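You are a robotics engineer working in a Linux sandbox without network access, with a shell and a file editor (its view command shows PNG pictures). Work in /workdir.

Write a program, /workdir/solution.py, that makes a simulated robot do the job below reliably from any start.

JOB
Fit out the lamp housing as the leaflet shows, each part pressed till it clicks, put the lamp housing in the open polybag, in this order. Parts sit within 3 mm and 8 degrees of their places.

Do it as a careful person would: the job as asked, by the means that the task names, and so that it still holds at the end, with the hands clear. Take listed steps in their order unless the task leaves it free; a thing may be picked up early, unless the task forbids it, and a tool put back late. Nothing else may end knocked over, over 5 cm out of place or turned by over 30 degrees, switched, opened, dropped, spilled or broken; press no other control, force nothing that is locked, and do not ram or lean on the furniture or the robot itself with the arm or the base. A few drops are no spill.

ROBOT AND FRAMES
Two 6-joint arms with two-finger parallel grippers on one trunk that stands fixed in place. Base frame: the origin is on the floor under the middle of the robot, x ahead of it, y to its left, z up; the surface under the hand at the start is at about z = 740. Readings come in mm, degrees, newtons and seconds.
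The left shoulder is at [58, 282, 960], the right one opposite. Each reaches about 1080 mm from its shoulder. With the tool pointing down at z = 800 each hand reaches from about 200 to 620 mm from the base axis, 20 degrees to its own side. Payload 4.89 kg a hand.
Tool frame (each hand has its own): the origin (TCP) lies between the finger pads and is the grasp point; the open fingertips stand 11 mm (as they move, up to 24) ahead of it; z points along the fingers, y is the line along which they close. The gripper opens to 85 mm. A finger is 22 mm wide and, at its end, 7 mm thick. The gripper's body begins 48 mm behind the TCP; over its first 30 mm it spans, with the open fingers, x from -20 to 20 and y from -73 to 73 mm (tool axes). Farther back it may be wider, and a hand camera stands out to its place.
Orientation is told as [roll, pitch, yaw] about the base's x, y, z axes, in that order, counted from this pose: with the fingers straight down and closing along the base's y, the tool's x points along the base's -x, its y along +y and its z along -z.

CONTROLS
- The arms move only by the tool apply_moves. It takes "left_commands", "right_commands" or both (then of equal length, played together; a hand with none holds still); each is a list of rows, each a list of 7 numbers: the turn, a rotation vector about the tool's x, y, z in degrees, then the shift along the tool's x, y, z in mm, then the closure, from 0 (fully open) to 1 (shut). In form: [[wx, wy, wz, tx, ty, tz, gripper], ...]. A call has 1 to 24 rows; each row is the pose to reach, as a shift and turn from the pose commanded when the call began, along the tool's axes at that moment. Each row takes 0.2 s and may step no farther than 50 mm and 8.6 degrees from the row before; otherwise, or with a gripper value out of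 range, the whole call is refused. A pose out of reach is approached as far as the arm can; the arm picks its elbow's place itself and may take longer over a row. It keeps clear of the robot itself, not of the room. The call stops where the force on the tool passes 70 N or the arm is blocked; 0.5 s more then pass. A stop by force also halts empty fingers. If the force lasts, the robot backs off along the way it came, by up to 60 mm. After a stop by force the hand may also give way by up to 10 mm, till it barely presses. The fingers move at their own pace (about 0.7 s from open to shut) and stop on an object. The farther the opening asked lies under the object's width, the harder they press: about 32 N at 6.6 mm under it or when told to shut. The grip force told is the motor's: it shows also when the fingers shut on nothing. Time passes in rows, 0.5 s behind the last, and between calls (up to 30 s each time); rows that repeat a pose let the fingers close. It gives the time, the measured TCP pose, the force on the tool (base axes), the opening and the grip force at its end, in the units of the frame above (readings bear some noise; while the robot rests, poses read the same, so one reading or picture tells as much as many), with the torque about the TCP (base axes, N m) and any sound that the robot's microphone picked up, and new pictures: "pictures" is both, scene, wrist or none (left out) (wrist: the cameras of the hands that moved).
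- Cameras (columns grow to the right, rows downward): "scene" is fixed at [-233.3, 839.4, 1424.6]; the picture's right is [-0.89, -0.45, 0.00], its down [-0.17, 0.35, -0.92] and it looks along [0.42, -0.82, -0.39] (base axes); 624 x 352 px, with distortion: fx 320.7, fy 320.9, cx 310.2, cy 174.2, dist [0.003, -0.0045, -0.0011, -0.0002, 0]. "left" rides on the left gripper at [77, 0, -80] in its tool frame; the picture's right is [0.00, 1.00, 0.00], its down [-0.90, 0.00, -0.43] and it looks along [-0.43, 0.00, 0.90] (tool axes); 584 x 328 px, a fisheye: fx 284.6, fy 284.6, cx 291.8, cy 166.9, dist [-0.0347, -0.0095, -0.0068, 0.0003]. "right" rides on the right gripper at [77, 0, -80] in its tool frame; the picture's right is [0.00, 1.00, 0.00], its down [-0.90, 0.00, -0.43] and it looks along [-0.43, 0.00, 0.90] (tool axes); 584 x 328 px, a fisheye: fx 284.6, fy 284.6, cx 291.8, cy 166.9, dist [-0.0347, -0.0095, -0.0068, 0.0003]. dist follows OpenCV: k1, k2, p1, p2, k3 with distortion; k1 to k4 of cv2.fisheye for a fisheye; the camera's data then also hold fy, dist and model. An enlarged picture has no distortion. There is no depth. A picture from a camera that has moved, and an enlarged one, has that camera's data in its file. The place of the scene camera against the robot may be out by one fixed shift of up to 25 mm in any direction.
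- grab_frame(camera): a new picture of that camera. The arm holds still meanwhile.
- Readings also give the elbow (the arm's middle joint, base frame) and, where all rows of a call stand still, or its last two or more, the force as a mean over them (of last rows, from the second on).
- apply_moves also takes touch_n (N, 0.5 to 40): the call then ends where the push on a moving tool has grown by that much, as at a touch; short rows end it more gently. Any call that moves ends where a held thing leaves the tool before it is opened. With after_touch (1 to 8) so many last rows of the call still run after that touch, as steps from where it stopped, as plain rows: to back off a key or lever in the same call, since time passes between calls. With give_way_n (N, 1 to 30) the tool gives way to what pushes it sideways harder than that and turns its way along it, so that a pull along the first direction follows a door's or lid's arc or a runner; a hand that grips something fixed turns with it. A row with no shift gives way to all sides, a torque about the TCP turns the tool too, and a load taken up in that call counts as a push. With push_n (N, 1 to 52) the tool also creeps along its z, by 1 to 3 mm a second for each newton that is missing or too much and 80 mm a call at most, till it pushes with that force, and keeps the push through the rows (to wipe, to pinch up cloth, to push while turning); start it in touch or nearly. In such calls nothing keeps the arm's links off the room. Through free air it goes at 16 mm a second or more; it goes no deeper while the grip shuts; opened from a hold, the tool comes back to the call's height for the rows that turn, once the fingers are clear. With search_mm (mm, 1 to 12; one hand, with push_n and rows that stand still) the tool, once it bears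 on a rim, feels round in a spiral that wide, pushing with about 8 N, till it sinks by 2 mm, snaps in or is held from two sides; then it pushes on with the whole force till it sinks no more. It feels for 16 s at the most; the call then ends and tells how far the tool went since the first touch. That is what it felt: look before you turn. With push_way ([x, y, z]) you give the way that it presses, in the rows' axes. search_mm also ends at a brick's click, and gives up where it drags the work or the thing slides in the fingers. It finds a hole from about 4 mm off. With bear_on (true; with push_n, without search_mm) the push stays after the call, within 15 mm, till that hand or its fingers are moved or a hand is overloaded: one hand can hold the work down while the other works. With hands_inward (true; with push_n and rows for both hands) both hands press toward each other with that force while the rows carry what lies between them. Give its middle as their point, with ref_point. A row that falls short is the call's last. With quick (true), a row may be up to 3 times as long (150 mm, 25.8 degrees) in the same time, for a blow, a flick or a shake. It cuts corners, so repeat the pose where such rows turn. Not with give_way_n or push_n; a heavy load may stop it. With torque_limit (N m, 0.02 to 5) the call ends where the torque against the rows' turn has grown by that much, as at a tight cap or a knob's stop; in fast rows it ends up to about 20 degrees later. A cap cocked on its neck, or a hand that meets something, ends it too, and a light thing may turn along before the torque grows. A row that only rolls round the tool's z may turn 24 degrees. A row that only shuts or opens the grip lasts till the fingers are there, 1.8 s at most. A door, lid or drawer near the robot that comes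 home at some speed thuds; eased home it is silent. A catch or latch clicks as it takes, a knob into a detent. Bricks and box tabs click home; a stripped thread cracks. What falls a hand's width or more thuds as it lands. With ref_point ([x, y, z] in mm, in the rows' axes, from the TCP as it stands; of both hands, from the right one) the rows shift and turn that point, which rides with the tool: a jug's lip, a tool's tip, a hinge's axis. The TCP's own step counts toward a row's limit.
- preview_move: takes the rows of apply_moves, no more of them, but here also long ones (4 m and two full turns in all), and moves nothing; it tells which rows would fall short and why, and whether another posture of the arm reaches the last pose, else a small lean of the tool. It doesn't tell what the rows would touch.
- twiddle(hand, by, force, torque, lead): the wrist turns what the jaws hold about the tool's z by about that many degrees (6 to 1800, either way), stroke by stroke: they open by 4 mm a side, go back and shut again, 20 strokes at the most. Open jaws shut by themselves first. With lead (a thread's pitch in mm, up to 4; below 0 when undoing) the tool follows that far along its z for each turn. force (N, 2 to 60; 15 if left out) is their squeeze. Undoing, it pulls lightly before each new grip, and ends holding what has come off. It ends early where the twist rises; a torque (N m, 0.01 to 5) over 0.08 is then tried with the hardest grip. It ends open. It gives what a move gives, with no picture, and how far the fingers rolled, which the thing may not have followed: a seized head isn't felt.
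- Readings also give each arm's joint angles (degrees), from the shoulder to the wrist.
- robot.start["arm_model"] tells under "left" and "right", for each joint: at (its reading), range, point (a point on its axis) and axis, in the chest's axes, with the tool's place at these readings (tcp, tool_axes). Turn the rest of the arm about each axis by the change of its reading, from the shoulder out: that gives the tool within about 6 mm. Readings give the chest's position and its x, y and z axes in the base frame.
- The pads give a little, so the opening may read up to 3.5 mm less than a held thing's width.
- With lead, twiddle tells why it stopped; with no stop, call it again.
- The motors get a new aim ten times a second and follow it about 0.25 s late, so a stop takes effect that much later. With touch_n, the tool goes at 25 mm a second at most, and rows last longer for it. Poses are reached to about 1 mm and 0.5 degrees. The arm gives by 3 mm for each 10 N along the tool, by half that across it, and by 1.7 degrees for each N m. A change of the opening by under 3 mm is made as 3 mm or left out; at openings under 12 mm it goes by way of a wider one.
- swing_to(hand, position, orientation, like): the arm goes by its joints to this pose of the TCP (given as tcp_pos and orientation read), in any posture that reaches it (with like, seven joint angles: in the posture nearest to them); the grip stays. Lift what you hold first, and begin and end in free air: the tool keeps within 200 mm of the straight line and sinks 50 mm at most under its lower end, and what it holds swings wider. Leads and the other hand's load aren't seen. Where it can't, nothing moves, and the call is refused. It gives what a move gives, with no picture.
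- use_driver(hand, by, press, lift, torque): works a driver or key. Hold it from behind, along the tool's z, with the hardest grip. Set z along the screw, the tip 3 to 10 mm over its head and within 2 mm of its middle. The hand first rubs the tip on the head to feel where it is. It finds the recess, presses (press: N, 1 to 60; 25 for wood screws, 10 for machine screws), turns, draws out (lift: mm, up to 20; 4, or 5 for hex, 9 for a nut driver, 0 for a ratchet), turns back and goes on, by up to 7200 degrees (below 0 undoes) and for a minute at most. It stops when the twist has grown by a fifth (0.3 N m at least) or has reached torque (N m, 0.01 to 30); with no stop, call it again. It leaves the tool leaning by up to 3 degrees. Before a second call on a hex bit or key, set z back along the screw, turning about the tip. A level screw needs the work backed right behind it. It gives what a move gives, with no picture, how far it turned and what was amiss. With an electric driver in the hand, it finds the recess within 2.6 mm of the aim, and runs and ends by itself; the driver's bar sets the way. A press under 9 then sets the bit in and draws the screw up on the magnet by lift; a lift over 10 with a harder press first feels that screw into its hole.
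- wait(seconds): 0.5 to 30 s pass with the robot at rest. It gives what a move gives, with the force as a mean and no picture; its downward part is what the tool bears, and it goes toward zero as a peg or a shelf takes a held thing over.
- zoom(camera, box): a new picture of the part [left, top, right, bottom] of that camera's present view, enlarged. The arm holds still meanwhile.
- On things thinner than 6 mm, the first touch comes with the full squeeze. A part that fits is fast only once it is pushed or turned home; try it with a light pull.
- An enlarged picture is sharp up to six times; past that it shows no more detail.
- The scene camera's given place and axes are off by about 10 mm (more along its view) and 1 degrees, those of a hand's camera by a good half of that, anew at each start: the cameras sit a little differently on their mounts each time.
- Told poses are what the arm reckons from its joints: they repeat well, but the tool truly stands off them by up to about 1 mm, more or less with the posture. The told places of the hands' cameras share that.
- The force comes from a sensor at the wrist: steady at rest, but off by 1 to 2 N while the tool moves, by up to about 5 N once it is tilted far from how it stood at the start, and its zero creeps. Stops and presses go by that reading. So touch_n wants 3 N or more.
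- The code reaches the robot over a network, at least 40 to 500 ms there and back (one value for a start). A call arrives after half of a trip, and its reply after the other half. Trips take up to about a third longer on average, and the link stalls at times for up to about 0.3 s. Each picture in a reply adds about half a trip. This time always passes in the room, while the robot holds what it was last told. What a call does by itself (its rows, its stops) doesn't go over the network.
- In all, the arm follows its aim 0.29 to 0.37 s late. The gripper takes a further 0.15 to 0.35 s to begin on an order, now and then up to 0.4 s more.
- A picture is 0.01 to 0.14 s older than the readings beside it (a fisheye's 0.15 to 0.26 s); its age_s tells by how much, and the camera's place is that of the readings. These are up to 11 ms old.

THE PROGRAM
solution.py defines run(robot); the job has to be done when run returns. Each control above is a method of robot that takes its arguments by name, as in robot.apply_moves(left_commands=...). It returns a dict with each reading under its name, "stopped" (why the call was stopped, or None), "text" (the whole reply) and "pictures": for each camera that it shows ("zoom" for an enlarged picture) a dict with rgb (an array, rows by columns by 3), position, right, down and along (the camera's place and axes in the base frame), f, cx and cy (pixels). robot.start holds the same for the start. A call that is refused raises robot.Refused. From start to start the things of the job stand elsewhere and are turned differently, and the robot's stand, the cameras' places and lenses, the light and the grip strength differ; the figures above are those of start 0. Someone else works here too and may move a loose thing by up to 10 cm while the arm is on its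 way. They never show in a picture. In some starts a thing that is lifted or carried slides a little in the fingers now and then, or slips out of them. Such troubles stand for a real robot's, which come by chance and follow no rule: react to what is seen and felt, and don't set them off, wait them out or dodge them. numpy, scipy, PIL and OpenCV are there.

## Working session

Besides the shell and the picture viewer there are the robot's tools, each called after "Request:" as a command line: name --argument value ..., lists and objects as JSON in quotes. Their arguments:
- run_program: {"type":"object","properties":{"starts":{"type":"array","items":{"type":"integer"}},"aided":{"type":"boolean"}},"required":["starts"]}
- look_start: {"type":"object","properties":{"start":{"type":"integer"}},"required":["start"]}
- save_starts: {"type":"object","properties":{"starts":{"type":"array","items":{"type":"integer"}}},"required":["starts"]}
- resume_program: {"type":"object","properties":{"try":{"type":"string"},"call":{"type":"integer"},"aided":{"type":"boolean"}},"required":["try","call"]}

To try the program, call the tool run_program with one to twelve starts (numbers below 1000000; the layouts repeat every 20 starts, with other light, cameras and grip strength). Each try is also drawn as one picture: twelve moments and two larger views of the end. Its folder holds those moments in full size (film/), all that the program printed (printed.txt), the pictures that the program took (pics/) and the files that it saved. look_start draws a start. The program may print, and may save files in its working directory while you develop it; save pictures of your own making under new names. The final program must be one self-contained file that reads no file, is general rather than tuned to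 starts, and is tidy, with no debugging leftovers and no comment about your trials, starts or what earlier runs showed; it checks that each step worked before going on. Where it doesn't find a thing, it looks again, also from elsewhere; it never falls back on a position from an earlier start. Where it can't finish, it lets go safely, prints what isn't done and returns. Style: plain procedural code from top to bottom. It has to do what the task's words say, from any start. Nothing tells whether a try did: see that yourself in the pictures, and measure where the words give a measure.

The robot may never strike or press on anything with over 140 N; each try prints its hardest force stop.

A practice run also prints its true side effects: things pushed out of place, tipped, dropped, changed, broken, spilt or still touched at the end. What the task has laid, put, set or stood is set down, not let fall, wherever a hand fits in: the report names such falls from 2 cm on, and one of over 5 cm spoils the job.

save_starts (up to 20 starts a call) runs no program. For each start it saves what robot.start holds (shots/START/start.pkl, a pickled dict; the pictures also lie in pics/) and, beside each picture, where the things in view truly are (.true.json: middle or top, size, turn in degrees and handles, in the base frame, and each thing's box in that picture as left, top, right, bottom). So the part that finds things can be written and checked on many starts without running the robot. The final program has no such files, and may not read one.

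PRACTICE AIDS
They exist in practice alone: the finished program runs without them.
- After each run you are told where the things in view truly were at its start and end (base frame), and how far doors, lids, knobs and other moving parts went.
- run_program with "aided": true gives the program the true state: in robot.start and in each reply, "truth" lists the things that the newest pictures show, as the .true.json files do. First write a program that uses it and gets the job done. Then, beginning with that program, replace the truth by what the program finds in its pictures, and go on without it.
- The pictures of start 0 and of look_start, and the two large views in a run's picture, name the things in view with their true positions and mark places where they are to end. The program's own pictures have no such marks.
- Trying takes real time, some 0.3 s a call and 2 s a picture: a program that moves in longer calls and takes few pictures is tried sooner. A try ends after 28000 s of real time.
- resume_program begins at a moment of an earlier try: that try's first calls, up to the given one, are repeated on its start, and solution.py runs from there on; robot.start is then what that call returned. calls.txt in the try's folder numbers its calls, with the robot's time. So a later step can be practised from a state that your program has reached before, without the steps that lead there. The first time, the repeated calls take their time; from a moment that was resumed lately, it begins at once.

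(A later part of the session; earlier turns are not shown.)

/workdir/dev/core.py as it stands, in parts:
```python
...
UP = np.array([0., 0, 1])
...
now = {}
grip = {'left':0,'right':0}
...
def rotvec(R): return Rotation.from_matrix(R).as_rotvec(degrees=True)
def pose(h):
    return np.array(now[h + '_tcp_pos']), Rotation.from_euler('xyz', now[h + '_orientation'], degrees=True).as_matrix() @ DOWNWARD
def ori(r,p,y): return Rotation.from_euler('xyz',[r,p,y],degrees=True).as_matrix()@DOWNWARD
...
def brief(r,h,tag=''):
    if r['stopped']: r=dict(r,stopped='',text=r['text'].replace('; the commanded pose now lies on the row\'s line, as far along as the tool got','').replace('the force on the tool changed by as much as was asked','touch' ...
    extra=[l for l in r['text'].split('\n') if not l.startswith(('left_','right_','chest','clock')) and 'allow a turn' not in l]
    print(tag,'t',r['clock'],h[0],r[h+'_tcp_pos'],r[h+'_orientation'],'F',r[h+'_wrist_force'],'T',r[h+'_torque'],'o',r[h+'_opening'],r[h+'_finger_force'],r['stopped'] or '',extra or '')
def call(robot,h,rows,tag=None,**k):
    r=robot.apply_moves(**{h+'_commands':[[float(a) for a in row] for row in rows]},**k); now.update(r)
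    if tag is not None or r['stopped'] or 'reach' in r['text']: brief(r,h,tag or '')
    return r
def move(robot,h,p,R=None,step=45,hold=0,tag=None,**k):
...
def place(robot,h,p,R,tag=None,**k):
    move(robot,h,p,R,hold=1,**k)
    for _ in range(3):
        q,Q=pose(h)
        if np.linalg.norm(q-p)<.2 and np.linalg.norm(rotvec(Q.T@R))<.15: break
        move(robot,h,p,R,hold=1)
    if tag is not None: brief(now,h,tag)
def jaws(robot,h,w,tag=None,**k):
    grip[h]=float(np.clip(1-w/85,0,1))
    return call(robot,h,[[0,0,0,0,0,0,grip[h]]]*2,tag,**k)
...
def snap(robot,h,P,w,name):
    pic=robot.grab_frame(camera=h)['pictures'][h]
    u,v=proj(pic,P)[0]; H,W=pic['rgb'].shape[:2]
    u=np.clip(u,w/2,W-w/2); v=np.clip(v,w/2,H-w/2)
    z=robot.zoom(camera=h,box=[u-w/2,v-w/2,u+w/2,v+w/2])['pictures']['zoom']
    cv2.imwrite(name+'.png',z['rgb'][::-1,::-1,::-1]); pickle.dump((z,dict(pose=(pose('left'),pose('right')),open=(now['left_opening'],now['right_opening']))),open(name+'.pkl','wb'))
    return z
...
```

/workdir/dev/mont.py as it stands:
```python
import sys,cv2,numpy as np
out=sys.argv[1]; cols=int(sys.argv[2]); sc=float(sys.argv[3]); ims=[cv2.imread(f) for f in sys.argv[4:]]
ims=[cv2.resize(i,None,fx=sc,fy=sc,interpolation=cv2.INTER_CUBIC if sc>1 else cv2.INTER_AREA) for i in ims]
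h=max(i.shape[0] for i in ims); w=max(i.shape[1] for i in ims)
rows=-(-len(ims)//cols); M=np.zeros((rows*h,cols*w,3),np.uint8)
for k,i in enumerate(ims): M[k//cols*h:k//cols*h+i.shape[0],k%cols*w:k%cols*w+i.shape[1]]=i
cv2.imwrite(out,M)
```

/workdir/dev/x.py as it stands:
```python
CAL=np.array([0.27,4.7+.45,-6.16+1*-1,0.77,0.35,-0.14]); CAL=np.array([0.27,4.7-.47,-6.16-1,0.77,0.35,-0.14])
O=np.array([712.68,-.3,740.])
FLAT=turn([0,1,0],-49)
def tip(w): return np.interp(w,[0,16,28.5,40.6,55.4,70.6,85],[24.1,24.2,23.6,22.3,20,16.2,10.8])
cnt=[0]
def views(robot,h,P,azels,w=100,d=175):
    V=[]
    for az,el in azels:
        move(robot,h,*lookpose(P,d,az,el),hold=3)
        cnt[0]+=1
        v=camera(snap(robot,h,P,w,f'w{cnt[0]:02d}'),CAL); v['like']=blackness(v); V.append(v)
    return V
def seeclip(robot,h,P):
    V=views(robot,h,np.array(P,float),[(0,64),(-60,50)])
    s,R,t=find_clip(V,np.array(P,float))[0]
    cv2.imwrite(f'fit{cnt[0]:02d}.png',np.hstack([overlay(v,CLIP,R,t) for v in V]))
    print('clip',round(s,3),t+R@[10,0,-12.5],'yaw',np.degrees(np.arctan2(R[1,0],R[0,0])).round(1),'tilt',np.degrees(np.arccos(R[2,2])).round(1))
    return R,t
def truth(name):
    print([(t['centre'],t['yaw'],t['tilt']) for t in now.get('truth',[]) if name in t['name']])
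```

Request:
resume_program --try "008_start0" --call 34 --aided true

```text
start 0: the program ran to its end; ended at 96 s after 41 calls; force stops 0; side effects: bag clip is still touched; picture: runs/009_start0/film.png
truly, at the start (base frame, mm): spring clip middle [637.0, 334.0, 747.0], turned -128.0 degrees; spring clip middle [560.0, 12.0, 747.0], turned -160.0 degrees; cable grommet middle [842.0, 173.0, 749.0], turned -3.0 degrees; terminal block middle [537.0, 101.0, 748.0], turned 16.0 degrees; terminal cover middle [748.0, 328.0, 751.0], turned 179.0 degrees; lamp driver middle [784.0, 206.0, 751.0], turned -82.0 degrees; lamp housing middle [712.0, 0.0, 802.0], turned -90.0 degrees; open polybag middle [712.0, -290.0, 779.0]
truly, at the end (base frame, mm): spring clip middle [637.0, 334.0, 747.0], turned -128.0 degrees; spring clip middle [713.0, 77.0, 795.0], turned 90.0 degrees; cable grommet middle [842.0, 173.0, 749.0], turned -3.0 degrees; terminal block middle [537.0, 101.0, 748.0], turned 16.0 degrees; terminal cover middle [748.0, 328.0, 751.0], turned 179.0 degrees; lamp driver middle [784.0, 206.0, 751.0], turned -82.0 degrees; lamp housing middle [712.0, 0.0, 802.0], turned -90.0 degrees; open polybag middle [712.0, -290.0, 779.0]; leaflet middle [1008.0, 41.0, 873.0], turned -82.0 degrees
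corner z 740.9668237073681
down t 58.6 l [506.5, 231.0, 767.9] [0.3, -22.7, -108.1] F [0.3, 0.7, 0.5] T [-0.08, 0.05, -0.03] o 26.1 0.0  
shut t 60.3 l [506.5, 230.9, 767.9] [0.3, -22.7, -108.0] F [0.3, 0.5, 1.0] T [-0.01, 0.04, -0.04] o 13.7 31.8  
lift t 61.7 l [506.7, 231.5, 867.4] [-0.4, -22.7, -108.2] F [0.4, 0.9, 0.7] T [-0.11, 0.05, -0.04] o 13.7 31.6  
above t 76.9 l [712.6, 93.4, 822.4] [0.5, 25.1, 90.3] F [0.0, 0.7, 1.2] T [-0.02, 0.01, -0.01] o 13.7 31.9  
8 t 78.5 l [712.5, 93.3, 821.4] [0.5, 25.1, 90.3] F [-0.1, 0.5, 1.3] T [0.02, -0.01, -0.01] o 13.7 31.9  
7 t 79.7 l [712.3, 93.3, 820.3] [0.5, 25.1, 90.3] F [-0.1, 0.4, 1.6] T [0.05, -0.01, 0.0] o 13.7 32.0  
6 t 80.9 l [712.5, 93.2, 819.2] [0.5, 25.1, 90.3] F [0.1, 0.5, 1.1] T [0.01, 0.02, -0.02] o 13.7 31.7  
5 t 82.0 l [712.4, 93.3, 818.3] [0.5, 25.1, 90.3] F [-0.1, 0.5, 1.3] T [0.02, 0.0, -0.01] o 13.7 32.2  
4 t 83.2 l [712.4, 93.5, 817.1] [0.5, 25.1, 90.3] F [0.2, 0.5, 1.1] T [0.01, 0.02, -0.01] o 13.7 31.4  
3 t 84.3 l [712.3, 93.3, 816.2] [0.5, 25.1, 90.3] F [-0.1, 0.6, 1.3] T [0.0, -0.01, 0.0] o 13.7 31.8  
2 t 85.4 l [712.3, 93.3, 815.2] [0.5, 25.1, 90.3] F [0.1, 0.3, 1.4] T [0.02, 0.03, -0.02] o 13.7 31.9  
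1 t 86.6 l [712.3, 93.1, 814.2] [0.5, 25.1, 90.3] F [0.3, 0.2, 1.6] T [0.06, 0.04, -0.02] o 13.7 31.9  
0 t 87.7 l [712.4, 93.1, 813.7] [0.5, 25.2, 90.3] F [0.2, 0.1, 2.8] T [0.02, 0.02, 0.0] o 13.7 31.8  
-1 t 88.9 l [712.4, 93.4, 813.4] [0.4, 25.2, 90.3] F [0.1, 0.2, 3.9] T [-0.02, 0.01, -0.01] o 13.7 31.6  
-2 t 90.0 l [712.5, 93.3, 813.3] [0.4, 25.3, 90.2] F [-0.1, 0.3, 6.0] T [-0.05, 0.03, -0.03] o 13.7 31.6  
-3 t 91.2 l [712.7, 93.3, 813.1] [0.6, 25.8, 90.3] F [-1.3, -0.1, 8.7] T [-0.09, -0.02, -0.04] o 13.7 31.8  
-4 t 92.3 l [712.8, 93.2, 812.9] [0.6, 25.9, 90.2] F [-1.5, 0.0, 10.8] T [-0.08, -0.01, -0.06] o 13.7 31.5  
-5 t 93.5 l [713.0, 93.0, 812.9] [0.5, 26.0, 90.1] F [-2.3, -0.2, 12.9] T [-0.13, 0.02, -0.09] o 13.7 31.9  
-6 t 94.7 l [713.0, 92.9, 812.7] [0.6, 26.1, 90.1] F [-3.0, 0.6, 15.0] T [-0.27, 0.04, -0.11] o 13.7 31.8  
-7 t 95.9 l [713.1, 92.9, 812.5] [0.6, 26.3, 90.1] F [-4.1, 0.2, 17.1] T [-0.26, 0.01, -0.1] o 13.7 31.8  
[([637.0, 334.0, 747.0], -128.0, 135), ([713.0, 77.0, 795.0], 90.0, 1)]
```

```bash
cd /workdir; d=$(ls -d runs/* | tail -1); tail -5 $d/calls.txt; python3 - <<E
import cv2,numpy as np
a=cv2.imread('$d/ov.png')[::-1,::-1]; b=(255*(cv2.imread('$d/pressed.png')/255)**.6).astype(np.uint8)
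cv2.imwrite('v/m.png',np.hstack([a,b]))
E
cat > dev/e8.py <<'E'
def run(robot):
    now.update(robot.start); h='left'; grip[h]=1
    G=pose(h)[1]
    for k in range(10):
        r=call(robot,h,[[0,0,0,*(G.T@-UP),1]]*2,tag=f'{k}')
        if r['left_wrist_force'][2]>36 or 'click' in r['text']: break
    snap(robot,h,O+[0,66.8,66.5],98,'pressed'); truth('clip')
E
cat dev/core.py dev/fit.py dev/x.py dev/e8.py > solution.py
```

```text
71 93.5 s apply_moves
72 94.7 s apply_moves
73 95.9 s apply_moves
74 96.0 s grab_frame
75 96.2 s zoom
```

View /workdir/v/m.png

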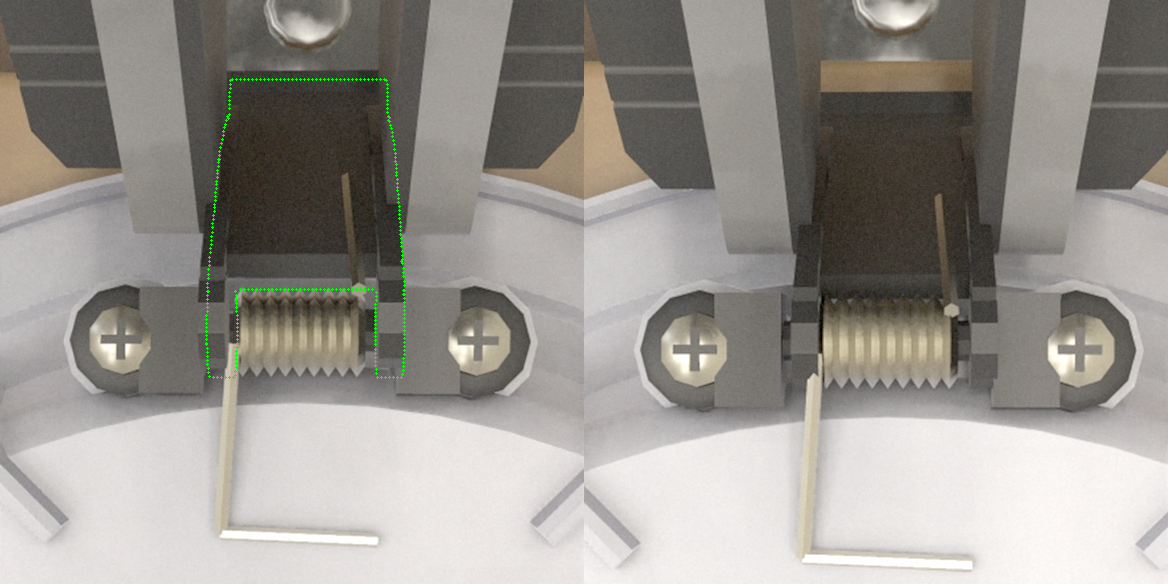

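Request:
resume_program --try "009_start0" --call 73 --aided true

```text
start 0: the program ran to its end; ended at 108 s after 12 calls; force stops 0; side effects: bag clip is still touched; picture: runs/010_start0/film.png
truly, at the start (base frame, mm): spring clip middle [637.0, 334.0, 747.0], turned -128.0 degrees; spring clip middle [560.0, 12.0, 747.0], turned -160.0 degrees; cable grommet middle [842.0, 173.0, 749.0], turned -3.0 degrees; terminal block middle [537.0, 101.0, 748.0], turned 16.0 degrees; terminal cover middle [748.0, 328.0, 751.0], turned 179.0 degrees; lamp driver middle [784.0, 206.0, 751.0], turned -82.0 degrees; lamp housing middle [712.0, 0.0, 802.0], turned -90.0 degrees; open polybag middle [712.0, -290.0, 779.0]
truly, at the end (base frame, mm): spring clip middle [637.0, 334.0, 747.0], turned -128.0 degrees; spring clip middle [713.0, 76.0, 794.0], turned 90.0 degrees; cable grommet middle [842.0, 173.0, 749.0], turned -3.0 degrees; terminal block middle [537.0, 101.0, 748.0], turned 16.0 degrees; terminal cover middle [748.0, 328.0, 751.0], turned 179.0 degrees; lamp driver middle [784.0, 206.0, 751.0], turned -82.0 degrees; lamp housing middle [712.0, 0.0, 802.0], turned -90.0 degrees; open polybag middle [712.0, -290.0, 779.0]; leaflet middle [1008.0, 41.0, 873.0], turned -82.0 degrees
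0 t 97.0 l [713.0, 93.0, 812.3] [0.6, 26.3, 90.1] F [-3.7, 0.1, 17.3] T [-0.26, 0.03, -0.11] o 13.7 31.4  
1 t 98.2 l [712.8, 93.1, 811.7] [0.6, 26.3, 90.1] F [-5.3, 0.7, 18.4] T [-0.3, 0.04, -0.12] o 13.7 31.5  ['heard: snap']
2 t 99.3 l [712.8, 93.1, 811.6] [0.6, 26.3, 90.1] F [-4.4, 0.5, 19.7] T [-0.3, 0.09, -0.12] o 13.7 31.9  
3 t 100.5 l [712.9, 93.1, 811.6] [0.6, 26.4, 90.1] F [-5.0, 0.7, 21.9] T [-0.34, 0.09, -0.13] o 13.7 32.0  
4 t 101.6 l [712.9, 93.1, 811.5] [0.6, 26.5, 90.0] F [-5.7, 0.5, 24.1] T [-0.32, 0.09, -0.14] o 13.7 31.9  
5 t 102.8 l [713.0, 93.1, 811.5] [0.3, 26.5, 89.8] F [-6.2, 0.6, 25.9] T [-0.38, 0.15, -0.11] o 13.7 31.9  
6 t 103.9 l [713.0, 93.1, 811.5] [0.3, 26.5, 89.7] F [-7.1, 0.6, 28.3] T [-0.37, 0.14, -0.12] o 13.7 31.8  
7 t 105.0 l [712.9, 93.0, 811.1] [0.1, 26.5, 89.7] F [-4.8, 1.5, 28.6] T [-0.38, 0.17, -0.12] o 13.7 31.6  
8 t 106.2 l [712.9, 93.0, 809.5] [0.1, 26.4, 89.7] F [-4.7, 1.4, 28.7] T [-0.36, 0.14, -0.1] o 13.7 32.6  
9 t 107.4 l [712.9, 92.9, 809.0] [0.1, 26.4, 89.7] F [-4.7, 1.7, 28.4] T [-0.39, 0.14, -0.09] o 13.7 31.9  
[([637.0, 334.0, 747.0], -128.0, 135), ([713.0, 76.0, 794.0], 90.0, 2)]
```

```bash
cd /workdir
cat > dev/e9.py <<'E'
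def press(robot,h,lim=34):
    G=pose(h)[1]; f0=now[h+'_wrist_force'][2]
    move(robot,h,pose(h)[0]-14*UP,step=1.5,touch_n=3,tag='touch')
    for k in range(22):
        r=call(robot,h,[[0,0,0,*(G.T@-UP),1]]*2)
        print('   ',r[h+'_tcp_pos'],r[h+'_wrist_force'],[l for l in r['text'].split('\n') if 'heard' in l] or '')
        if r[h+'_wrist_force'][2]-f0>lim or 'heard' in r['text']: break
def run(robot):
    now.update(robot.start); h='left'; grip[h]=1
    jaws(robot,h,22,'open'); p,G=pose(h); move(robot,h,p-G[:,2]*60)
    for name,c,yaw,w,lift,seat in (('grommet',[842.5,173],0,18,8.5,[0,0,62.3]),('block',[537.3,101],16-90,30,7,[-34,0,69.8]),('cover',[748.4,328],179-90,42,8,[-34,0,69.8]),('driver',[784.4,206],-82+90,66,8,[33,0,69.8])):
        G=ori(0,0,yaw); p=np.array([*c,740+lift+tip(w)])
        move(robot,h,[*pose(h)[0][:2],900]); jaws(robot,h,w+12); move(robot,h,[*c,900],G); place(robot,h,p+25*UP,G); place(robot,h,p,G); jaws(robot,h,0,name)
        move(robot,h,[*c,900],G)
        G=ori(0,0,0); p=O+seat+UP*(lift+tip(w))
        move(robot,h,[*p[:2],900],G); place(robot,h,p+(22 if name=='cover' else 10)*UP,G)
        print('expect',p)
        if name=='cover': move(robot,h,p+10*UP,G,step=1.5,touch_n=3)
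        press(robot,h)
        jaws(robot,h,w+8,'open'); move(robot,h,pose(h)[0]+50*UP); snap(robot,h,O+seat,130,name); truth(name)
E
cat dev/core.py dev/fit.py dev/x.py dev/e9.py > solution.py
```

```text
(no output)
```

Request:
resume_program --try "010_start0" --call 76 --aided true

```text
start 0: the program ran to its end; ended at 275 s after 134 calls; force stops 0; side effects: none; picture: runs/011_start0/film.png
truly, at the start (base frame, mm): spring clip middle [637.0, 334.0, 747.0], turned -128.0 degrees; spring clip middle [560.0, 12.0, 747.0], turned -160.0 degrees; cable grommet middle [842.0, 173.0, 749.0], turned -3.0 degrees; terminal block middle [537.0, 101.0, 748.0], turned 16.0 degrees; terminal cover middle [748.0, 328.0, 751.0], turned 179.0 degrees; lamp driver middle [784.0, 206.0, 751.0], turned -82.0 degrees; lamp housing middle [712.0, 0.0, 802.0], turned -90.0 degrees; open polybag middle [712.0, -290.0, 779.0]
truly, at the end (base frame, mm): spring clip middle [637.0, 334.0, 747.0], turned -128.0 degrees; spring clip middle [712.0, 77.0, 794.0], turned 90.0 degrees; cable grommet middle [712.0, 0.0, 813.0], turned -3.0 degrees; terminal cover middle [678.0, 0.0, 821.0], turned 90.0 degrees; lamp driver middle [745.0, 0.0, 821.0], turned -90.0 degrees; lamp housing middle [712.0, 0.0, 802.0], turned -90.0 degrees; open polybag middle [712.0, -290.0, 779.0]; leaflet middle [1008.0, 41.0, 873.0], turned -82.0 degrees
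3.0], -4.0, 0)]
block t 164.1 l [537.7, 100.0, 771.0] [0.1, 0.2, -74.0] F [0.1, 0.1, 0.3] T [-0.04, 0.03, 0.01] o 30.0 31.3  
expect [678.7  -0.3 840.2]
touch t 175.2 l [678.5, 0.4, 842.2] [0.0, -0.2, 0.1] F [0.4, 0.2, 1.0] T [-0.04, 0.03, 0.02] o 30.0 31.7  ['stopped in row 8 (left hand): touch']
    [678.5, 0.4, 842.2] [0.3, -0.1, 2.5] 
    [678.5, 0.3, 842.1] [-0.3, 0.2, 4.4] 
    [678.6, 0.2, 842.1] [-0.4, 0.4, 6.6] 
    [678.8, 0.1, 842.1] [-0.9, 0.5, 8.5] 
    [679.0, -0.0, 842.0] [-1.0, 1.0, 10.5] 
    [679.0, -0.4, 841.9] [-2.1, 1.3, 12.7] 
    [679.0, -0.3, 841.8] [-1.5, -0.4, 14.3] 
    [679.0, -0.4, 841.8] [-2.9, 1.8, 17.0] 
    [678.8, -0.2, 840.9] [-2.4, 1.9, 17.6] ['heard: snap']
open t 187.5 l [678.7, -0.2, 840.9] [0.0, -0.2, 0.1] F [0.5, 0.1, 0.2] T [-0.02, 0.06, 0.02] o 37.8 0.0  
[([678.0, 0.0, 818.0], 90.0, 0)]
cover t 206.9 l [748.0, 328.4, 771.0] [-0.1, 0.2, 88.7] F [0.2, 0.0, 2.6] T [0.05, 0.07, 0.01] o 41.7 31.6  
expect [678.7  -0.3 839.9]
touch t 220.7 l [678.9, -0.2, 842.5] [-0.1, -0.1, 0.2] F [0.7, 0.2, 0.9] T [-0.04, 0.09, 0.03] o 41.7 31.6  ['stopped in row 8 (left hand): touch']
    [678.9, -0.2, 842.4] [0.3, 0.2, 2.8] 
    [679.0, -0.3, 842.4] [-0.2, 0.7, 4.9] 
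    [679.1, -0.3, 842.3] [-0.4, 0.6, 6.7] 
    [679.0, -0.2, 842.3] [0.5, -1.2, 8.4] 
    [679.2, -0.2, 842.2] [-1.2, 0.9, 10.8] 
    [679.3, -0.1, 842.2] [-0.2, -0.6, 12.5] 
    [679.3, -0.4, 842.2] [0.5, 1.8, 14.5] 
    [679.4, -0.3, 842.1] [-1.1, -0.4, 16.1] 
    [679.1, -0.1, 840.9] [0.7, 0.9, 16.9] ['heard: snap']
open t 233.2 l [679.0, -0.1, 840.9] [0.0, 0.0, 0.1] F [0.1, -0.1, 0.2] T [-0.01, 0.01, 0.02] o 49.9 0.1  
[([678.0, 0.0, 821.0], 90.0, 0)]
driver t 251.0 l [784.9, 205.2, 765.8] [0.0, 0.1, 8.2] F [0.4, 0.2, 2.6] T [-0.04, 0.04, 0.01] o 65.9 31.8  
expect [745.7  -0.3 835.1]
touch t 261.3 l [746.2, -0.2, 837.2] [0.1, -0.1, -0.2] F [0.0, 0.2, 0.5] T [-0.03, 0.03, 0.02] o 65.9 32.1  ['stopped in row 9 (left hand): touch']
    [746.2, -0.2, 837.1] [0.4, -0.2, 2.5] 
    [746.2, -0.3, 837.1] [0.0, 0.1, 4.4] 
    [746.3, -0.3, 837.0] [-0.1, 0.5, 6.6] 
    [746.3, -0.2, 837.0] [0.4, -1.5, 7.9] 
    [746.4, -0.2, 836.9] [-0.9, 0.9, 10.0] 
    [746.3, -0.2, 836.9] [1.2, -0.2, 11.3] 
    [746.5, -0.4, 836.9] [-1.8, 1.3, 13.7] 
    [746.5, -0.4, 836.7] [0.1, 0.2, 14.6] 
    [746.2, -0.1, 835.8] [-2.0, 0.3, 15.4] ['heard: snap']
open t 273.6 l [746.2, -0.1, 835.8] [0.0, -0.1, -0.2] F [0.5, 0.0, -0.1] T [0.0, 0.08, 0.02] o 74.9 0.1  
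[([745.0, 0.0, 821.0], -90.0, 0)]
```

```bash
cd /workdir; d=$(ls -d runs/* | tail -1); cut -c1-150 $d/printed.txt | grep -v '^open' | awk '/^    /{printf "%s|", $0; next}{print ""; print}' | sed 's/    //g; s/, /,/g' | cut -c1-700; python3 dev/mont.py v/m.png 4 0.6 $d/{grommet,block,cover,driver}.png; tail -1 $d/calls.txt
```

```text
grommet t 120.1 l [842.9,173.3,772.6] [0.2,-0.1,0.1] F [0.1,0.3,0.1] T [-0.03,0.01,0.02] o 17.9 31.9  

expect [712.7  -0.3 834.9]

touch t 130.2 l [712.9,0.1,837.6] [0.2,0.2,0.1] F [-0.1,-0.1,1.0] T [0.02,0.01,0.02] o 17.9 31.4  ['stopped in row 8 (left hand): touch']
[712.9,0.0,837.5] [0.2,-0.1,2.7] |[712.9,0.0,837.5] [-0.5,-0.1,4.6] |[713.0,-0.1,837.4] [-0.4,0.2,6.5] |[713.2,-0.2,837.4] [-0.6,0.5,8.5] |[713.4,-0.3,837.4] [-0.9,0.7,10.7] |[713.4,-0.4,837.3] [-2.1,1.4,12.5] |[713.4,-0.4,837.3] [-2.7,1.5,14.4] |[713.4,-0.4,837.3] [-3.1,1.7,16.4] |[713.4,-0.4,837.3] [-3.7,2.4,18.5] |[713.4,-0.4,837.2] [-3.9,2.0,20.2] |[713.4,-0.4,837.2] [-5.1,2.8,23.0] |[713.2,-0.2,836.2] [-5.2,3.3,22.2] ['heard: snap']|
[([712.0,0.0,813.0],-4.0,0)]

block t 164.1 l [537.7,100.0,771.0] [0.1,0.2,-74.0] F [0.1,0.1,0.3] T [-0.04,0.03,0.01] o 30.0 31.3  

expect [678.7  -0.3 840.2]

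touch t 175.2 l [678.5,0.4,842.2] [0.0,-0.2,0.1] F [0.4,0.2,1.0] T [-0.04,0.03,0.02] o 30.0 31.7  ['stopped in row 8 (left hand): touch']
[678.5,0.4,842.2] [0.3,-0.1,2.5] |[678.5,0.3,842.1] [-0.3,0.2,4.4] |[678.6,0.2,842.1] [-0.4,0.4,6.6] |[678.8,0.1,842.1] [-0.9,0.5,8.5] |[679.0,-0.0,842.0] [-1.0,1.0,10.5] |[679.0,-0.4,841.9] [-2.1,1.3,12.7] |[679.0,-0.3,841.8] [-1.5,-0.4,14.3] |[679.0,-0.4,841.8] [-2.9,1.8,17.0] |[678.8,-0.2,840.9] [-2.4,1.9,17.6] ['heard: snap']|
[([678.0,0.0,818.0],90.0,0)]

cover t 206.9 l [748.0,328.4,771.0] [-0.1,0.2,88.7] F [0.2,0.0,2.6] T [0.05,0.07,0.01] o 41.7 31.6  

expect [678.7  -0.3 839.9]

touch t 220.7 l [678.9,-0.2,842.5] [-0.1,-0.1,0.2] F [0.7,0.2,0.9] T [-0.04,0.09,0.03] o 41.7 31.6  ['stopped in row 8 (left hand): touch']
[678.9,-0.2,842.4] [0.3,0.2,2.8] |[679.0,-0.3,842.4] [-0.2,0.7,4.9] |[679.1,-0.3,842.3] [-0.4,0.6,6.7] |[679.0,-0.2,842.3] [0.5,-1.2,8.4] |[679.2,-0.2,842.2] [-1.2,0.9,10.8] |[679.3,-0.1,842.2] [-0.2,-0.6,12.5] |[679.3,-0.4,842.2] [0.5,1.8,14.5] |[679.4,-0.3,842.1] [-1.1,-0.4,16.1] |[679.1,-0.1,840.9] [0.7,0.9,16.9] ['heard: snap']|
[([678.0,0.0,821.0],90.0,0)]

driver t 251.0 l [784.9,205.2,765.8] [0.0,0.1,8.2] F [0.4,0.2,2.6] T [-0.04,0.04,0.01] o 65.9 31.8  

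expect [745.7  -0.3 835.1]

touch t 261.3 l [746.2,-0.2,837.2] [0.1,-0.1,-0.2] F [0.0,0.2,0.5] T [-0.03,0.03,0.02] o 65.9 32.1  ['stopped in row 9 (left hand): touch']
[746.2,-0.2,837.1] [0.4,-0.2,2.5] |[746.2,-0.3,837.1] [0.0,0.1,4.4] |[746.3,-0.3,837.0] [-0.1,0.5,6.6] |[746.3,-0.2,837.0] [0.4,-1.5,7.9] |[746.4,-0.2,836.9] [-0.9,0.9,10.0] |[746.3,-0.2,836.9] [1.2,-0.2,11.3] |[746.5,-0.4,836.9] [-1.8,1.3,13.7] |[746.5,-0.4,836.7] [0.1,0.2,14.6] |[746.2,-0.1,835.8] [-2.0,0.3,15.4] ['heard: snap']|
[([745.0,0.0,821.0],-90.0,0)]
210 275.1 s zoom
```

View /workdir/v/m.png

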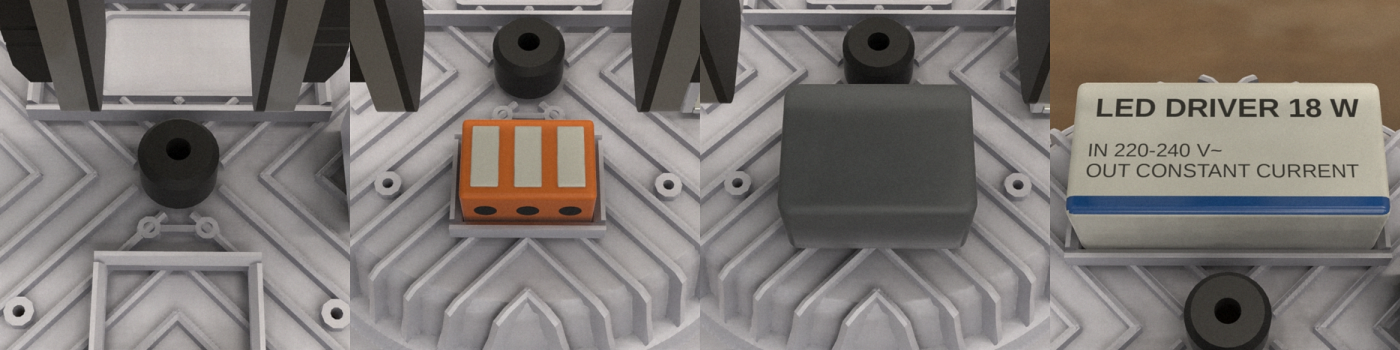

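```bash
cd /workdir
cat > dev/e10.py <<'E'
def run(robot):
    now.update(robot.start); h='left'
    move(robot,h,[450,450,1100],ori(0,0,0)); h='right'
    G=ori(0,0,0); p=np.array([712,-40,815+tip(3)])
    jaws(robot,h,16); move(robot,h,p+80*UP,G); place(robot,h,p+30*UP,G); place(robot,h,p,G,tag='down'); jaws(robot,h,0,'shut')
    for k in (5,10,20,40,80,125): move(robot,h,p+k*UP,G,step=5,hold=2,tag=f'up{k}')
    snap(robot,h,[712,0,900],260,'up'); truth('housing')
    q=p+[0,-290,0]
    move(robot,h,q+125*UP,G,step=20,hold=2,tag='over'); snap(robot,h,[712,-290,900],300,'over');  truth('housing')
    move(robot,h,q-10*UP,G,step=10,hold=2,tag='low')
    move(robot,h,q-40*UP,G,step=1.5,touch_n=4,tag='touch')
    now.update(robot.wait(seconds=1)); brief(now,h)
    jaws(robot,h,16,'open'); move(robot,h,q+150*UP,G,step=20,hold=2,tag='up'); snap(robot,h,[712,-290,780],300,'end'); truth('housing')
E
cat dev/core.py dev/fit.py dev/x.py dev/e10.py > solution.py
```

```text
(no output)
```

Request:
resume_program --try "011_start0" --call 210 --aided true

```text
start 0: the program ran to its end; ended at 329 s after 30 calls; force stops 0; side effects: none; picture: runs/012_start0/film.png
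truly, at the start (base frame, mm): spring clip middle [637.0, 334.0, 747.0], turned -128.0 degrees; spring clip middle [560.0, 12.0, 747.0], turned -160.0 degrees; cable grommet middle [842.0, 173.0, 749.0], turned -3.0 degrees; terminal block middle [537.0, 101.0, 748.0], turned 16.0 degrees; terminal cover middle [748.0, 328.0, 751.0], turned 179.0 degrees; lamp driver middle [784.0, 206.0, 751.0], turned -82.0 degrees; lamp housing middle [712.0, 0.0, 802.0], turned -90.0 degrees; open polybag middle [712.0, -290.0, 779.0]
truly, at the end (base frame, mm): spring clip middle [637.0, 334.0, 747.0], turned -128.0 degrees; spring clip middle [712.0, -213.0, 765.0], turned 90.0 degrees; cable grommet middle [712.0, -290.0, 783.0], turned -3.0 degrees; terminal block middle [678.0, -290.0, 789.0], turned 90.0 degrees; terminal cover middle [678.0, -290.0, 792.0], turned 90.0 degrees; lamp driver middle [745.0, -290.0, 792.0], turned -90.0 degrees; lamp housing middle [712.0, -290.0, 772.0], turned -90.0 degrees; open polybag middle [712.0, -290.0, 778.0]
down t 294.9 r [711.7, -40.9, 838.7] [-0.3, 0.2, -0.3] F [-0.6, -0.4, -0.4] T [0.06, -0.11, 0.0] o 16.0 0.0  
shut t 296.5 r [711.6, -40.8, 838.8] [-0.2, 0.2, -0.3] F [-0.6, -0.2, -0.9] T [0.13, -0.15, -0.03] o 2.7 26.9  
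up5 t 298.0 r [712.9, -39.5, 842.9] [0.2, 0.1, 0.1] F [-0.4, -0.3, -3.3] T [-0.05, -0.07, 0.0] o 2.7 27.3  
up10 t 299.6 r [711.8, -40.4, 849.5] [-0.4, -0.1, 0.1] F [0.4, -0.7, -3.1] T [0.0, 0.04, 0.0] o 2.7 27.6  
up20 t 301.1 r [711.2, -39.9, 859.5] [0.3, 0.0, 0.1] F [-0.5, -0.7, -2.6] T [0.02, -0.08, -0.01] o 2.7 27.4  
up40 t 303.1 r [712.6, -39.5, 879.1] [0.3, 0.0, 0.1] F [-0.5, -0.5, -2.5] T [-0.04, -0.08, -0.01] o 2.7 27.6  
up80 t 306.0 r [711.8, -40.3, 918.9] [0.0, 0.1, -0.4] F [0.0, -1.1, -2.0] T [0.05, 0.0, 0.0] o 2.7 27.3  
up125 t 309.2 r [712.1, -40.1, 964.3] [-0.1, 0.1, 0.1] F [-0.4, -0.5, -2.7] T [-0.03, -0.07, -0.01] o 2.7 27.6  
[([713.0, 0.0, 927.0], -90.0, 0)]
over t 313.8 r [712.3, -330.0, 964.7] [-0.2, 0.0, 0.1] F [0.7, 0.1, -2.4] T [-0.1, 0.09, 0.0] o 2.7 27.2  
[([713.0, -290.0, 927.0], -90.0, 1)]
low t 318.2 r [712.5, -329.3, 829.8] [-0.2, -0.4, 0.1] F [0.3, -1.0, -2.7] T [0.05, 0.03, 0.02] o 2.7 27.3  
 t 322.1 r [711.6, -329.8, 809.6] [0.2, -0.1, 0.1] F [-0.4, -1.2, -2.4] T [0.09, -0.05, 0.02] o 2.7 27.8  ['stopped in row 16 (right hand): touch']
 t 323.7 r [711.7, -329.9, 809.7] [0.2, -0.1, 0.1] F [-0.5, -1.0, -2.5] T [0.08, -0.05, 0.02] o 2.7 27.4  
open t 325.2 r [711.7, -329.9, 809.7] [0.2, -0.1, 0.1] F [0.2, -1.0, -0.2] T [0.15, 0.01, 0.0] o 16.0 0.0  
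up t 328.2 r [712.7, -329.8, 989.0] [-0.1, 0.1, -0.4] F [0.1, -0.6, -0.1] T [0.09, 0.0, -0.02] o 16.0 0.0  
[([712.0, -290.0, 772.0], -90.0, 0)]
```

```bash
cd /workdir; d=$(ls -d runs/* | tail -1); python3 dev/mont.py v/m.png 3 0.7 $d/{up,over,end}.png
```

```text
(no output)
```

View /workdir/v/m.png

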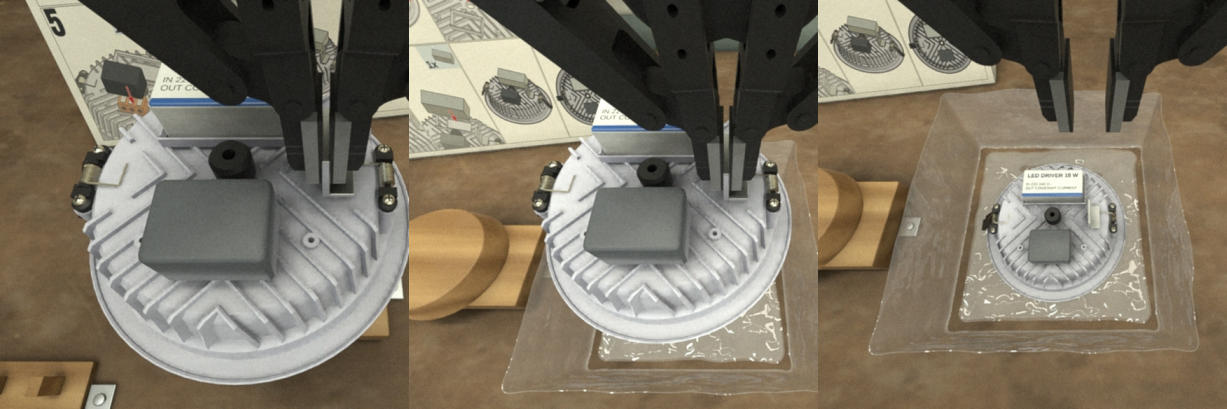

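```bash
cd /workdir
cat > dev/e11.py <<'E'
def run(robot):
    now.update(robot.start); h='left'
    np.set_printoptions(precision=2)
    c=np.zeros(3); p0,R0=pose(h)
    def go(d,n=1,hold=0,tag='',**k):
        nonlocal c
        d=np.array(d,float); c=c+d
        call(robot,h,[[0,0,0,*(R0.T@d*i/n),0] for i in range(1,n+1)]+[[0,0,0,*(R0.T@d),0]]*hold,**k)
        p,R=pose(h); print(d,n,hold,tag,'err',p-p0-c,rotvec(R@R0.T).round(2))
    go([0,0,0]); go([100,0,-100],4); go([0,0,0]); go([0,0,0],hold=3)
    now.update(robot.wait(seconds=2)); go([0,0,0],tag='waited')
    for s in (.2,.5,1,2,4,8,16):
        go([s,0,0]); go([0,s,0]); go([-s,0,0]); go([0,-s,0])
    go([0,0,-10],10); go([0,0,10],10); go([0,0,-10],10,touch_n=5); go([0,0,-10],4,touch_n=5);go([0,0,-10],4,hold=3); go([0,0,0])
E
cat dev/core.py dev/e11.py > solution.py
```

```text
(no output)
```

Request:
run_program --starts '[0]' --aided true

```text
start 0: the program ran to its end; ended at 49 s after 40 calls; force stops 0; side effects: none; picture: runs/013_start0/film.png
truly, at the start (base frame, mm): spring clip middle [637.0, 334.0, 747.0], turned -128.0 degrees; spring clip middle [560.0, 12.0, 747.0], turned -160.0 degrees; cable grommet middle [842.0, 173.0, 749.0], turned -3.0 degrees; terminal block middle [537.0, 101.0, 748.0], turned 16.0 degrees; terminal cover middle [748.0, 328.0, 751.0], turned 179.0 degrees; lamp driver middle [784.0, 206.0, 751.0], turned -82.0 degrees; lamp housing middle [712.0, 0.0, 802.0], turned -90.0 degrees; open polybag middle [712.0, -290.0, 779.0]
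truly, at the end (base frame, mm): spring clip middle [637.0, 334.0, 747.0], turned -128.0 degrees; spring clip middle [560.0, 12.0, 747.0], turned -160.0 degrees; cable grommet middle [842.0, 173.0, 749.0], turned -3.0 degrees; terminal block middle [537.0, 101.0, 748.0], turned 16.0 degrees; terminal cover middle [748.0, 328.0, 751.0], turned 179.0 degrees; lamp driver middle [784.0, 206.0, 751.0], turned -82.0 degrees; lamp housing middle [712.0, 0.0, 802.0], turned -90.0 degrees; open polybag middle [712.0, -290.0, 779.0]
[0. 0. 0.] 1 0  err [0.  0.1 0. ] [0. 0. 0.]
[ 100.    0. -100.] 4 0  err [-0.2  0.3  0.5] [ 0.   0.1 -0. ]
[0. 0. 0.] 1 0  err [-0.2  0.4  0. ] [0. 0. 0.]
[0. 0. 0.] 1 3  err [-0.2  0.4  0. ] [0. 0. 0.]
[0. 0. 0.] 1 0 waited err [-0.2  0.4  0. ] [0. 0. 0.]
[0.2 0.  0. ] 1 0  err [-0.4  0.4  0. ] [0. 0. 0.]
[0.  0.2 0. ] 1 0  err [-0.4  0.2  0. ] [0. 0. 0.]
[-0.2  0.   0. ] 1 0  err [-0.2  0.2  0. ] [0. 0. 0.]
[ 0.  -0.2  0. ] 1 0  err [-0.2  0.4  0. ] [0. 0. 0.]
[0.5 0.  0. ] 1 0  err [-0.7  0.4  0. ] [0. 0. 0.]
[0.  0.5 0. ] 1 0  err [0.3 0.4 0.1] [0. 0. 0.]
[-0.5  0.   0. ] 1 0  err [-0.2 -0.1 -0.1] [0. 0. 0.]
[ 0.  -0.5  0. ] 1 0  err [-0.2  0.4 -0.1] [0. 0. 0.]
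[1. 0. 0.] 1 0  err [ 0.1 -0.1  0.2] [0. 0. 0.]
[0. 1. 0.] 1 0  err [-0.3 -0.3  0.3] [-0.1  0.   0. ]
[-1.  0.  0.] 1 0  err [ 0.7 -0.3  0.2] [0. 0. 0.]
[ 0. -1.  0.] 1 0  err [-0.5  0.2  0.2] [0. 0. 0.]
[2. 0. 0.] 1 0  err [0.1 0.2 0.2] [0. 0. 0.]
[0. 2. 0.] 1 0  err [0.  0.6 0.2] [-0.1  0.   0. ]
[-2.  0.  0.] 1 0  err [-0.6  0.5 -0.3] [0. 0. 0.]
[ 0. -2.  0.] 1 0  err [-0.1  0.4  0.3] [0. 0. 0.]
[4. 0. 0.] 1 0  err [0.5 0.2 0.2] [0. 0. 0.]
[0. 4. 0.] 1 0  err [-0.2  0.5  0.4] [-0.1  0.   0. ]
[-4.  0.  0.] 1 0  err [0.1 0.1 0.1] [0. 0. 0.]
[ 0. -4.  0.] 1 0  err [-0.2  0.3  0.2] [0. 0. 0.]
[8. 0. 0.] 1 0  err [ 0.1 -0.1 -0.6] [ 0.   0.1 -0. ]
[0. 8. 0.] 1 0  err [0.1 0.1 0.7] [-0.1 -0.1 -0. ]
[-8.  0.  0.] 1 0  err [0.5 0.3 0.4] [0. 0. 0.]
[ 0. -8.  0.] 1 0  err [-0.4  0.3  0.3] [0. 0. 0.]
[16.  0.  0.] 1 0  err [ 0.4  0.2 -0.1] [0. 0. 0.]
[ 0. 16.  0.] 1 0  err [0.4 0.7 0.3] [-0.1  0.   0. ]
[-16.   0.   0.] 1 0  err [-0.2  0.4  0.2] [0. 0. 0.]
[  0. -16.   0.] 1 0  err [-0.1  0.1  0.2] [0. 0. 0.]
[  0.   0. -10.] 10 0  err [0.5 0.2 0.5] [0. 0. 0.]
[ 0.  0. 10.] 10 0  err [-0.1  0.2  0.1] [0. 0. 0.]
[  0.   0. -10.] 10 0  err [0.1 0.2 0.4] [0. 0. 0.]
[  0.   0. -10.] 4 0  err [-0.1  0.1 -0.5] [0. 0. 0.]
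[  0.   0. -10.] 4 3  err [-0.1 -0.1  0.5] [0. 0. 0.]
[0. 0. 0.] 1 0  err [-0.1 -0.1  0.5] [0. 0. 0.]
```

```bash
cd /workdir; cat > dev/e11.py <<'E'
def run(robot):
    now.update(robot.start); h='left'
    np.set_printoptions(precision=2)
    c=np.zeros(3); p0,R0=pose(h); g=0
    def go(d,n=1,hold=0,**k):
        nonlocal c
        d=np.array(d,float); c=c+d
        call(robot,h,[[0,0,0,*(R0.T@d*i/n),g] for i in range(1,n+1)]+[[0,0,0,*(R0.T@d),g]]*hold,**k)
        p,R=pose(h); return ' '.join('%.1f'%a for a in p-p0-c)
    go([100,0,-100],4)
    for g in (0,1):
        go([0,0,0],hold=3)
        for d,n,hold,k in (([0,0,-1],1,0,{}),([0,0,-1],1,1,{}),([0,0,-2],1,1,{}),([0,0,-5],1,1,{}),([0,0,-3],3,2,dict(touch_n=5)),([.3,0,0],1,1,{}),([0,1,0],1,1,{}),([0,0,0],1,1,dict(give_way_n=10))):
            print(g,d,n,hold,k,' | '.join(go(d,n,hold,**k) for _ in range(8)))
E
cat dev/core.py dev/e11.py > solution.py
```

```text
(no output)
```

Request:
run_program --starts '[0]' --aided true

```text
start 0: the program ran to its end; ended at 160 s after 131 calls; force stops 0; side effects: none; picture: runs/014_start0/film.png
truly, at the start (base frame, mm): spring clip middle [637.0, 334.0, 747.0], turned -128.0 degrees; spring clip middle [560.0, 12.0, 747.0], turned -160.0 degrees; cable grommet middle [842.0, 173.0, 749.0], turned -3.0 degrees; terminal block middle [537.0, 101.0, 748.0], turned 16.0 degrees; terminal cover middle [748.0, 328.0, 751.0], turned 179.0 degrees; lamp driver middle [784.0, 206.0, 751.0], turned -82.0 degrees; lamp housing middle [712.0, 0.0, 802.0], turned -90.0 degrees; open polybag middle [712.0, -290.0, 779.0]
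truly, at the end (base frame, mm): spring clip middle [637.0, 334.0, 747.0], turned -128.0 degrees; spring clip middle [560.0, 12.0, 747.0], turned -160.0 degrees; cable grommet middle [842.0, 173.0, 749.0], turned -3.0 degrees; terminal block middle [537.0, 101.0, 748.0], turned 16.0 degrees; terminal cover middle [748.0, 328.0, 751.0], turned 179.0 degrees; lamp driver middle [784.0, 206.0, 751.0], turned -82.0 degrees; lamp housing middle [712.0, 0.0, 802.0], turned -90.0 degrees; open polybag middle [712.0, -290.0, 779.0]
0 [0, 0, -1] 1 0 {} -0.2 0.1 -0.2 | -0.4 0.0 0.0 | -0.1 0.1 0.0 | -0.2 -0.1 -0.3 | -0.3 -0.1 -0.1 | -0.4 0.0 -0.1 | -0.3 0.0 0.0 | -0.3 0.1 -0.3
0 [0, 0, -1] 1 1 {} -0.2 -0.1 -0.2 | -0.3 -0.2 -0.3 | -0.3 -0.2 -0.1 | -0.4 -0.1 -0.2 | -0.3 0.0 -0.1 | 0.4 0.1 -0.1 | 0.5 0.3 -0.3 | 0.3 0.1 -0.2
0 [0, 0, -2] 1 1 {} 0.3 0.1 -0.2 | 0.4 0.1 -0.2 | 0.2 0.2 -0.1 | 0.2 0.0 -0.1 | 0.3 0.1 0.0 | 0.3 -0.1 -0.4 | 0.4 0.1 -0.2 | 0.4 -0.2 0.1
0 [0, 0, -5] 1 1 {} 0.2 -0.1 -0.4 | 0.5 -0.2 0.7 | 0.3 -0.3 0.6 | 0.2 -0.2 0.3 | 0.2 -0.2 0.2 | -0.2 0.8 0.2 | 0.4 0.8 0.0 | 0.0 0.7 -0.2
0 [0, 0, -3] 3 2 {'touch_n': 5} 0.1 0.7 -0.2 | 0.1 0.6 0.0 | 0.1 0.6 -0.2 | 0.3 0.6 0.1 | 0.1 0.4 -0.1 | 0.1 0.3 0.0 | 0.4 0.4 -0.2 | 0.0 0.6 0.0
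0 [0.3, 0, 0] 1 1 {} -0.2 0.6 0.1 | -0.5 0.6 0.1 | 0.1 0.9 -0.1 | 0.3 0.0 -0.1 | 0.0 0.0 -0.1 | 0.4 0.4 -0.1 | 0.1 0.3 -0.1 | -0.2 0.3 -0.1
0 [0, 1, 0] 1 1 {} 0.2 0.5 -0.1 | -0.3 0.3 -0.2 | 0.2 0.6 -0.1 | 0.2 -0.4 -0.1 | 0.5 0.1 -0.1 | 0.2 0.1 -0.1 | -0.3 -0.2 0.1 | 0.2 0.2 0.0
0 [0, 0, 0] 1 1 {'give_way_n': 10} 0.2 0.2 0.0 | 0.2 0.2 0.0 | 0.2 0.2 0.0 | 0.2 0.2 0.0 | 0.2 0.2 0.0 | 0.2 0.2 0.0 | 0.2 0.2 0.0 | 0.2 0.2 0.0
1 [0, 0, -1] 1 0 {} -0.1 0.1 -0.1 | 0.1 0.2 -0.1 | -0.1 0.1 -0.1 | 0.0 0.3 -0.1 | 0.1 0.2 -0.2 | 0.1 0.3 -0.1 | 0.4 0.0 -0.2 | 0.0 0.3 0.1
1 [0, 0, -1] 1 1 {} 0.2 0.3 -0.1 | 0.1 0.0 0.2 | 0.2 0.1 0.1 | 0.2 0.3 0.0 | 0.2 0.1 0.2 | -0.1 0.1 -0.1 | 0.2 0.1 0.0 | 0.1 0.2 0.0
1 [0, 0, -2] 1 1 {} 0.0 0.2 0.0 | 0.1 0.3 0.1 | 0.1 0.4 -0.1 | 0.0 0.3 -0.2 | 0.0 0.2 -0.2 | 0.0 0.0 -0.1 | 0.1 0.0 -0.1 | 0.4 0.2 -0.1
1 [0, 0, -5] 1 1 {} 0.0 0.2 -0.2 | 0.2 0.4 0.6 | 0.2 0.3 0.3 | 0.3 0.1 0.1 | 0.2 0.3 0.1 | 0.5 0.2 0.1 | 0.4 0.2 -0.1 | 0.3 0.2 -0.2
1 [0, 0, -3] 3 2 {'touch_n': 5} 0.5 0.3 -0.1 | 0.5 0.1 -0.1 | 0.6 0.2 -0.2 | 0.4 0.2 0.0 | 0.5 0.3 0.3 | 0.6 0.2 0.1 | 0.8 0.3 0.0 | 1.0 0.2 -0.2
1 [0.3, 0, 0] 1 1 {} 0.7 0.2 -0.1 | 0.4 0.2 -0.1 | 0.1 0.2 -0.1 | -0.2 0.2 -0.1 | 0.3 0.9 -0.2 | 0.0 0.9 -0.1 | -0.3 0.9 -0.1 | 0.5 0.0 -0.3
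1 [0, 1, 0] 1 1 {} 0.0 0.2 -0.1 | -0.3 0.1 -0.2 | 0.3 0.3 0.1 | -0.3 0.3 0.2 | 0.3 0.8 0.1 | -0.3 0.6 -0.1 | 0.1 0.6 -0.1 | -0.2 0.5 0.2
1 [0, 0, 0] 1 1 {'give_way_n': 10} -0.2 0.5 0.2 | -0.2 0.5 0.2 | -0.2 0.5 0.2 | -0.2 0.5 0.2 | -0.2 0.5 0.2 | -0.2 0.5 0.2 | -0.2 0.5 0.2 | -0.2 0.5 0.2
```

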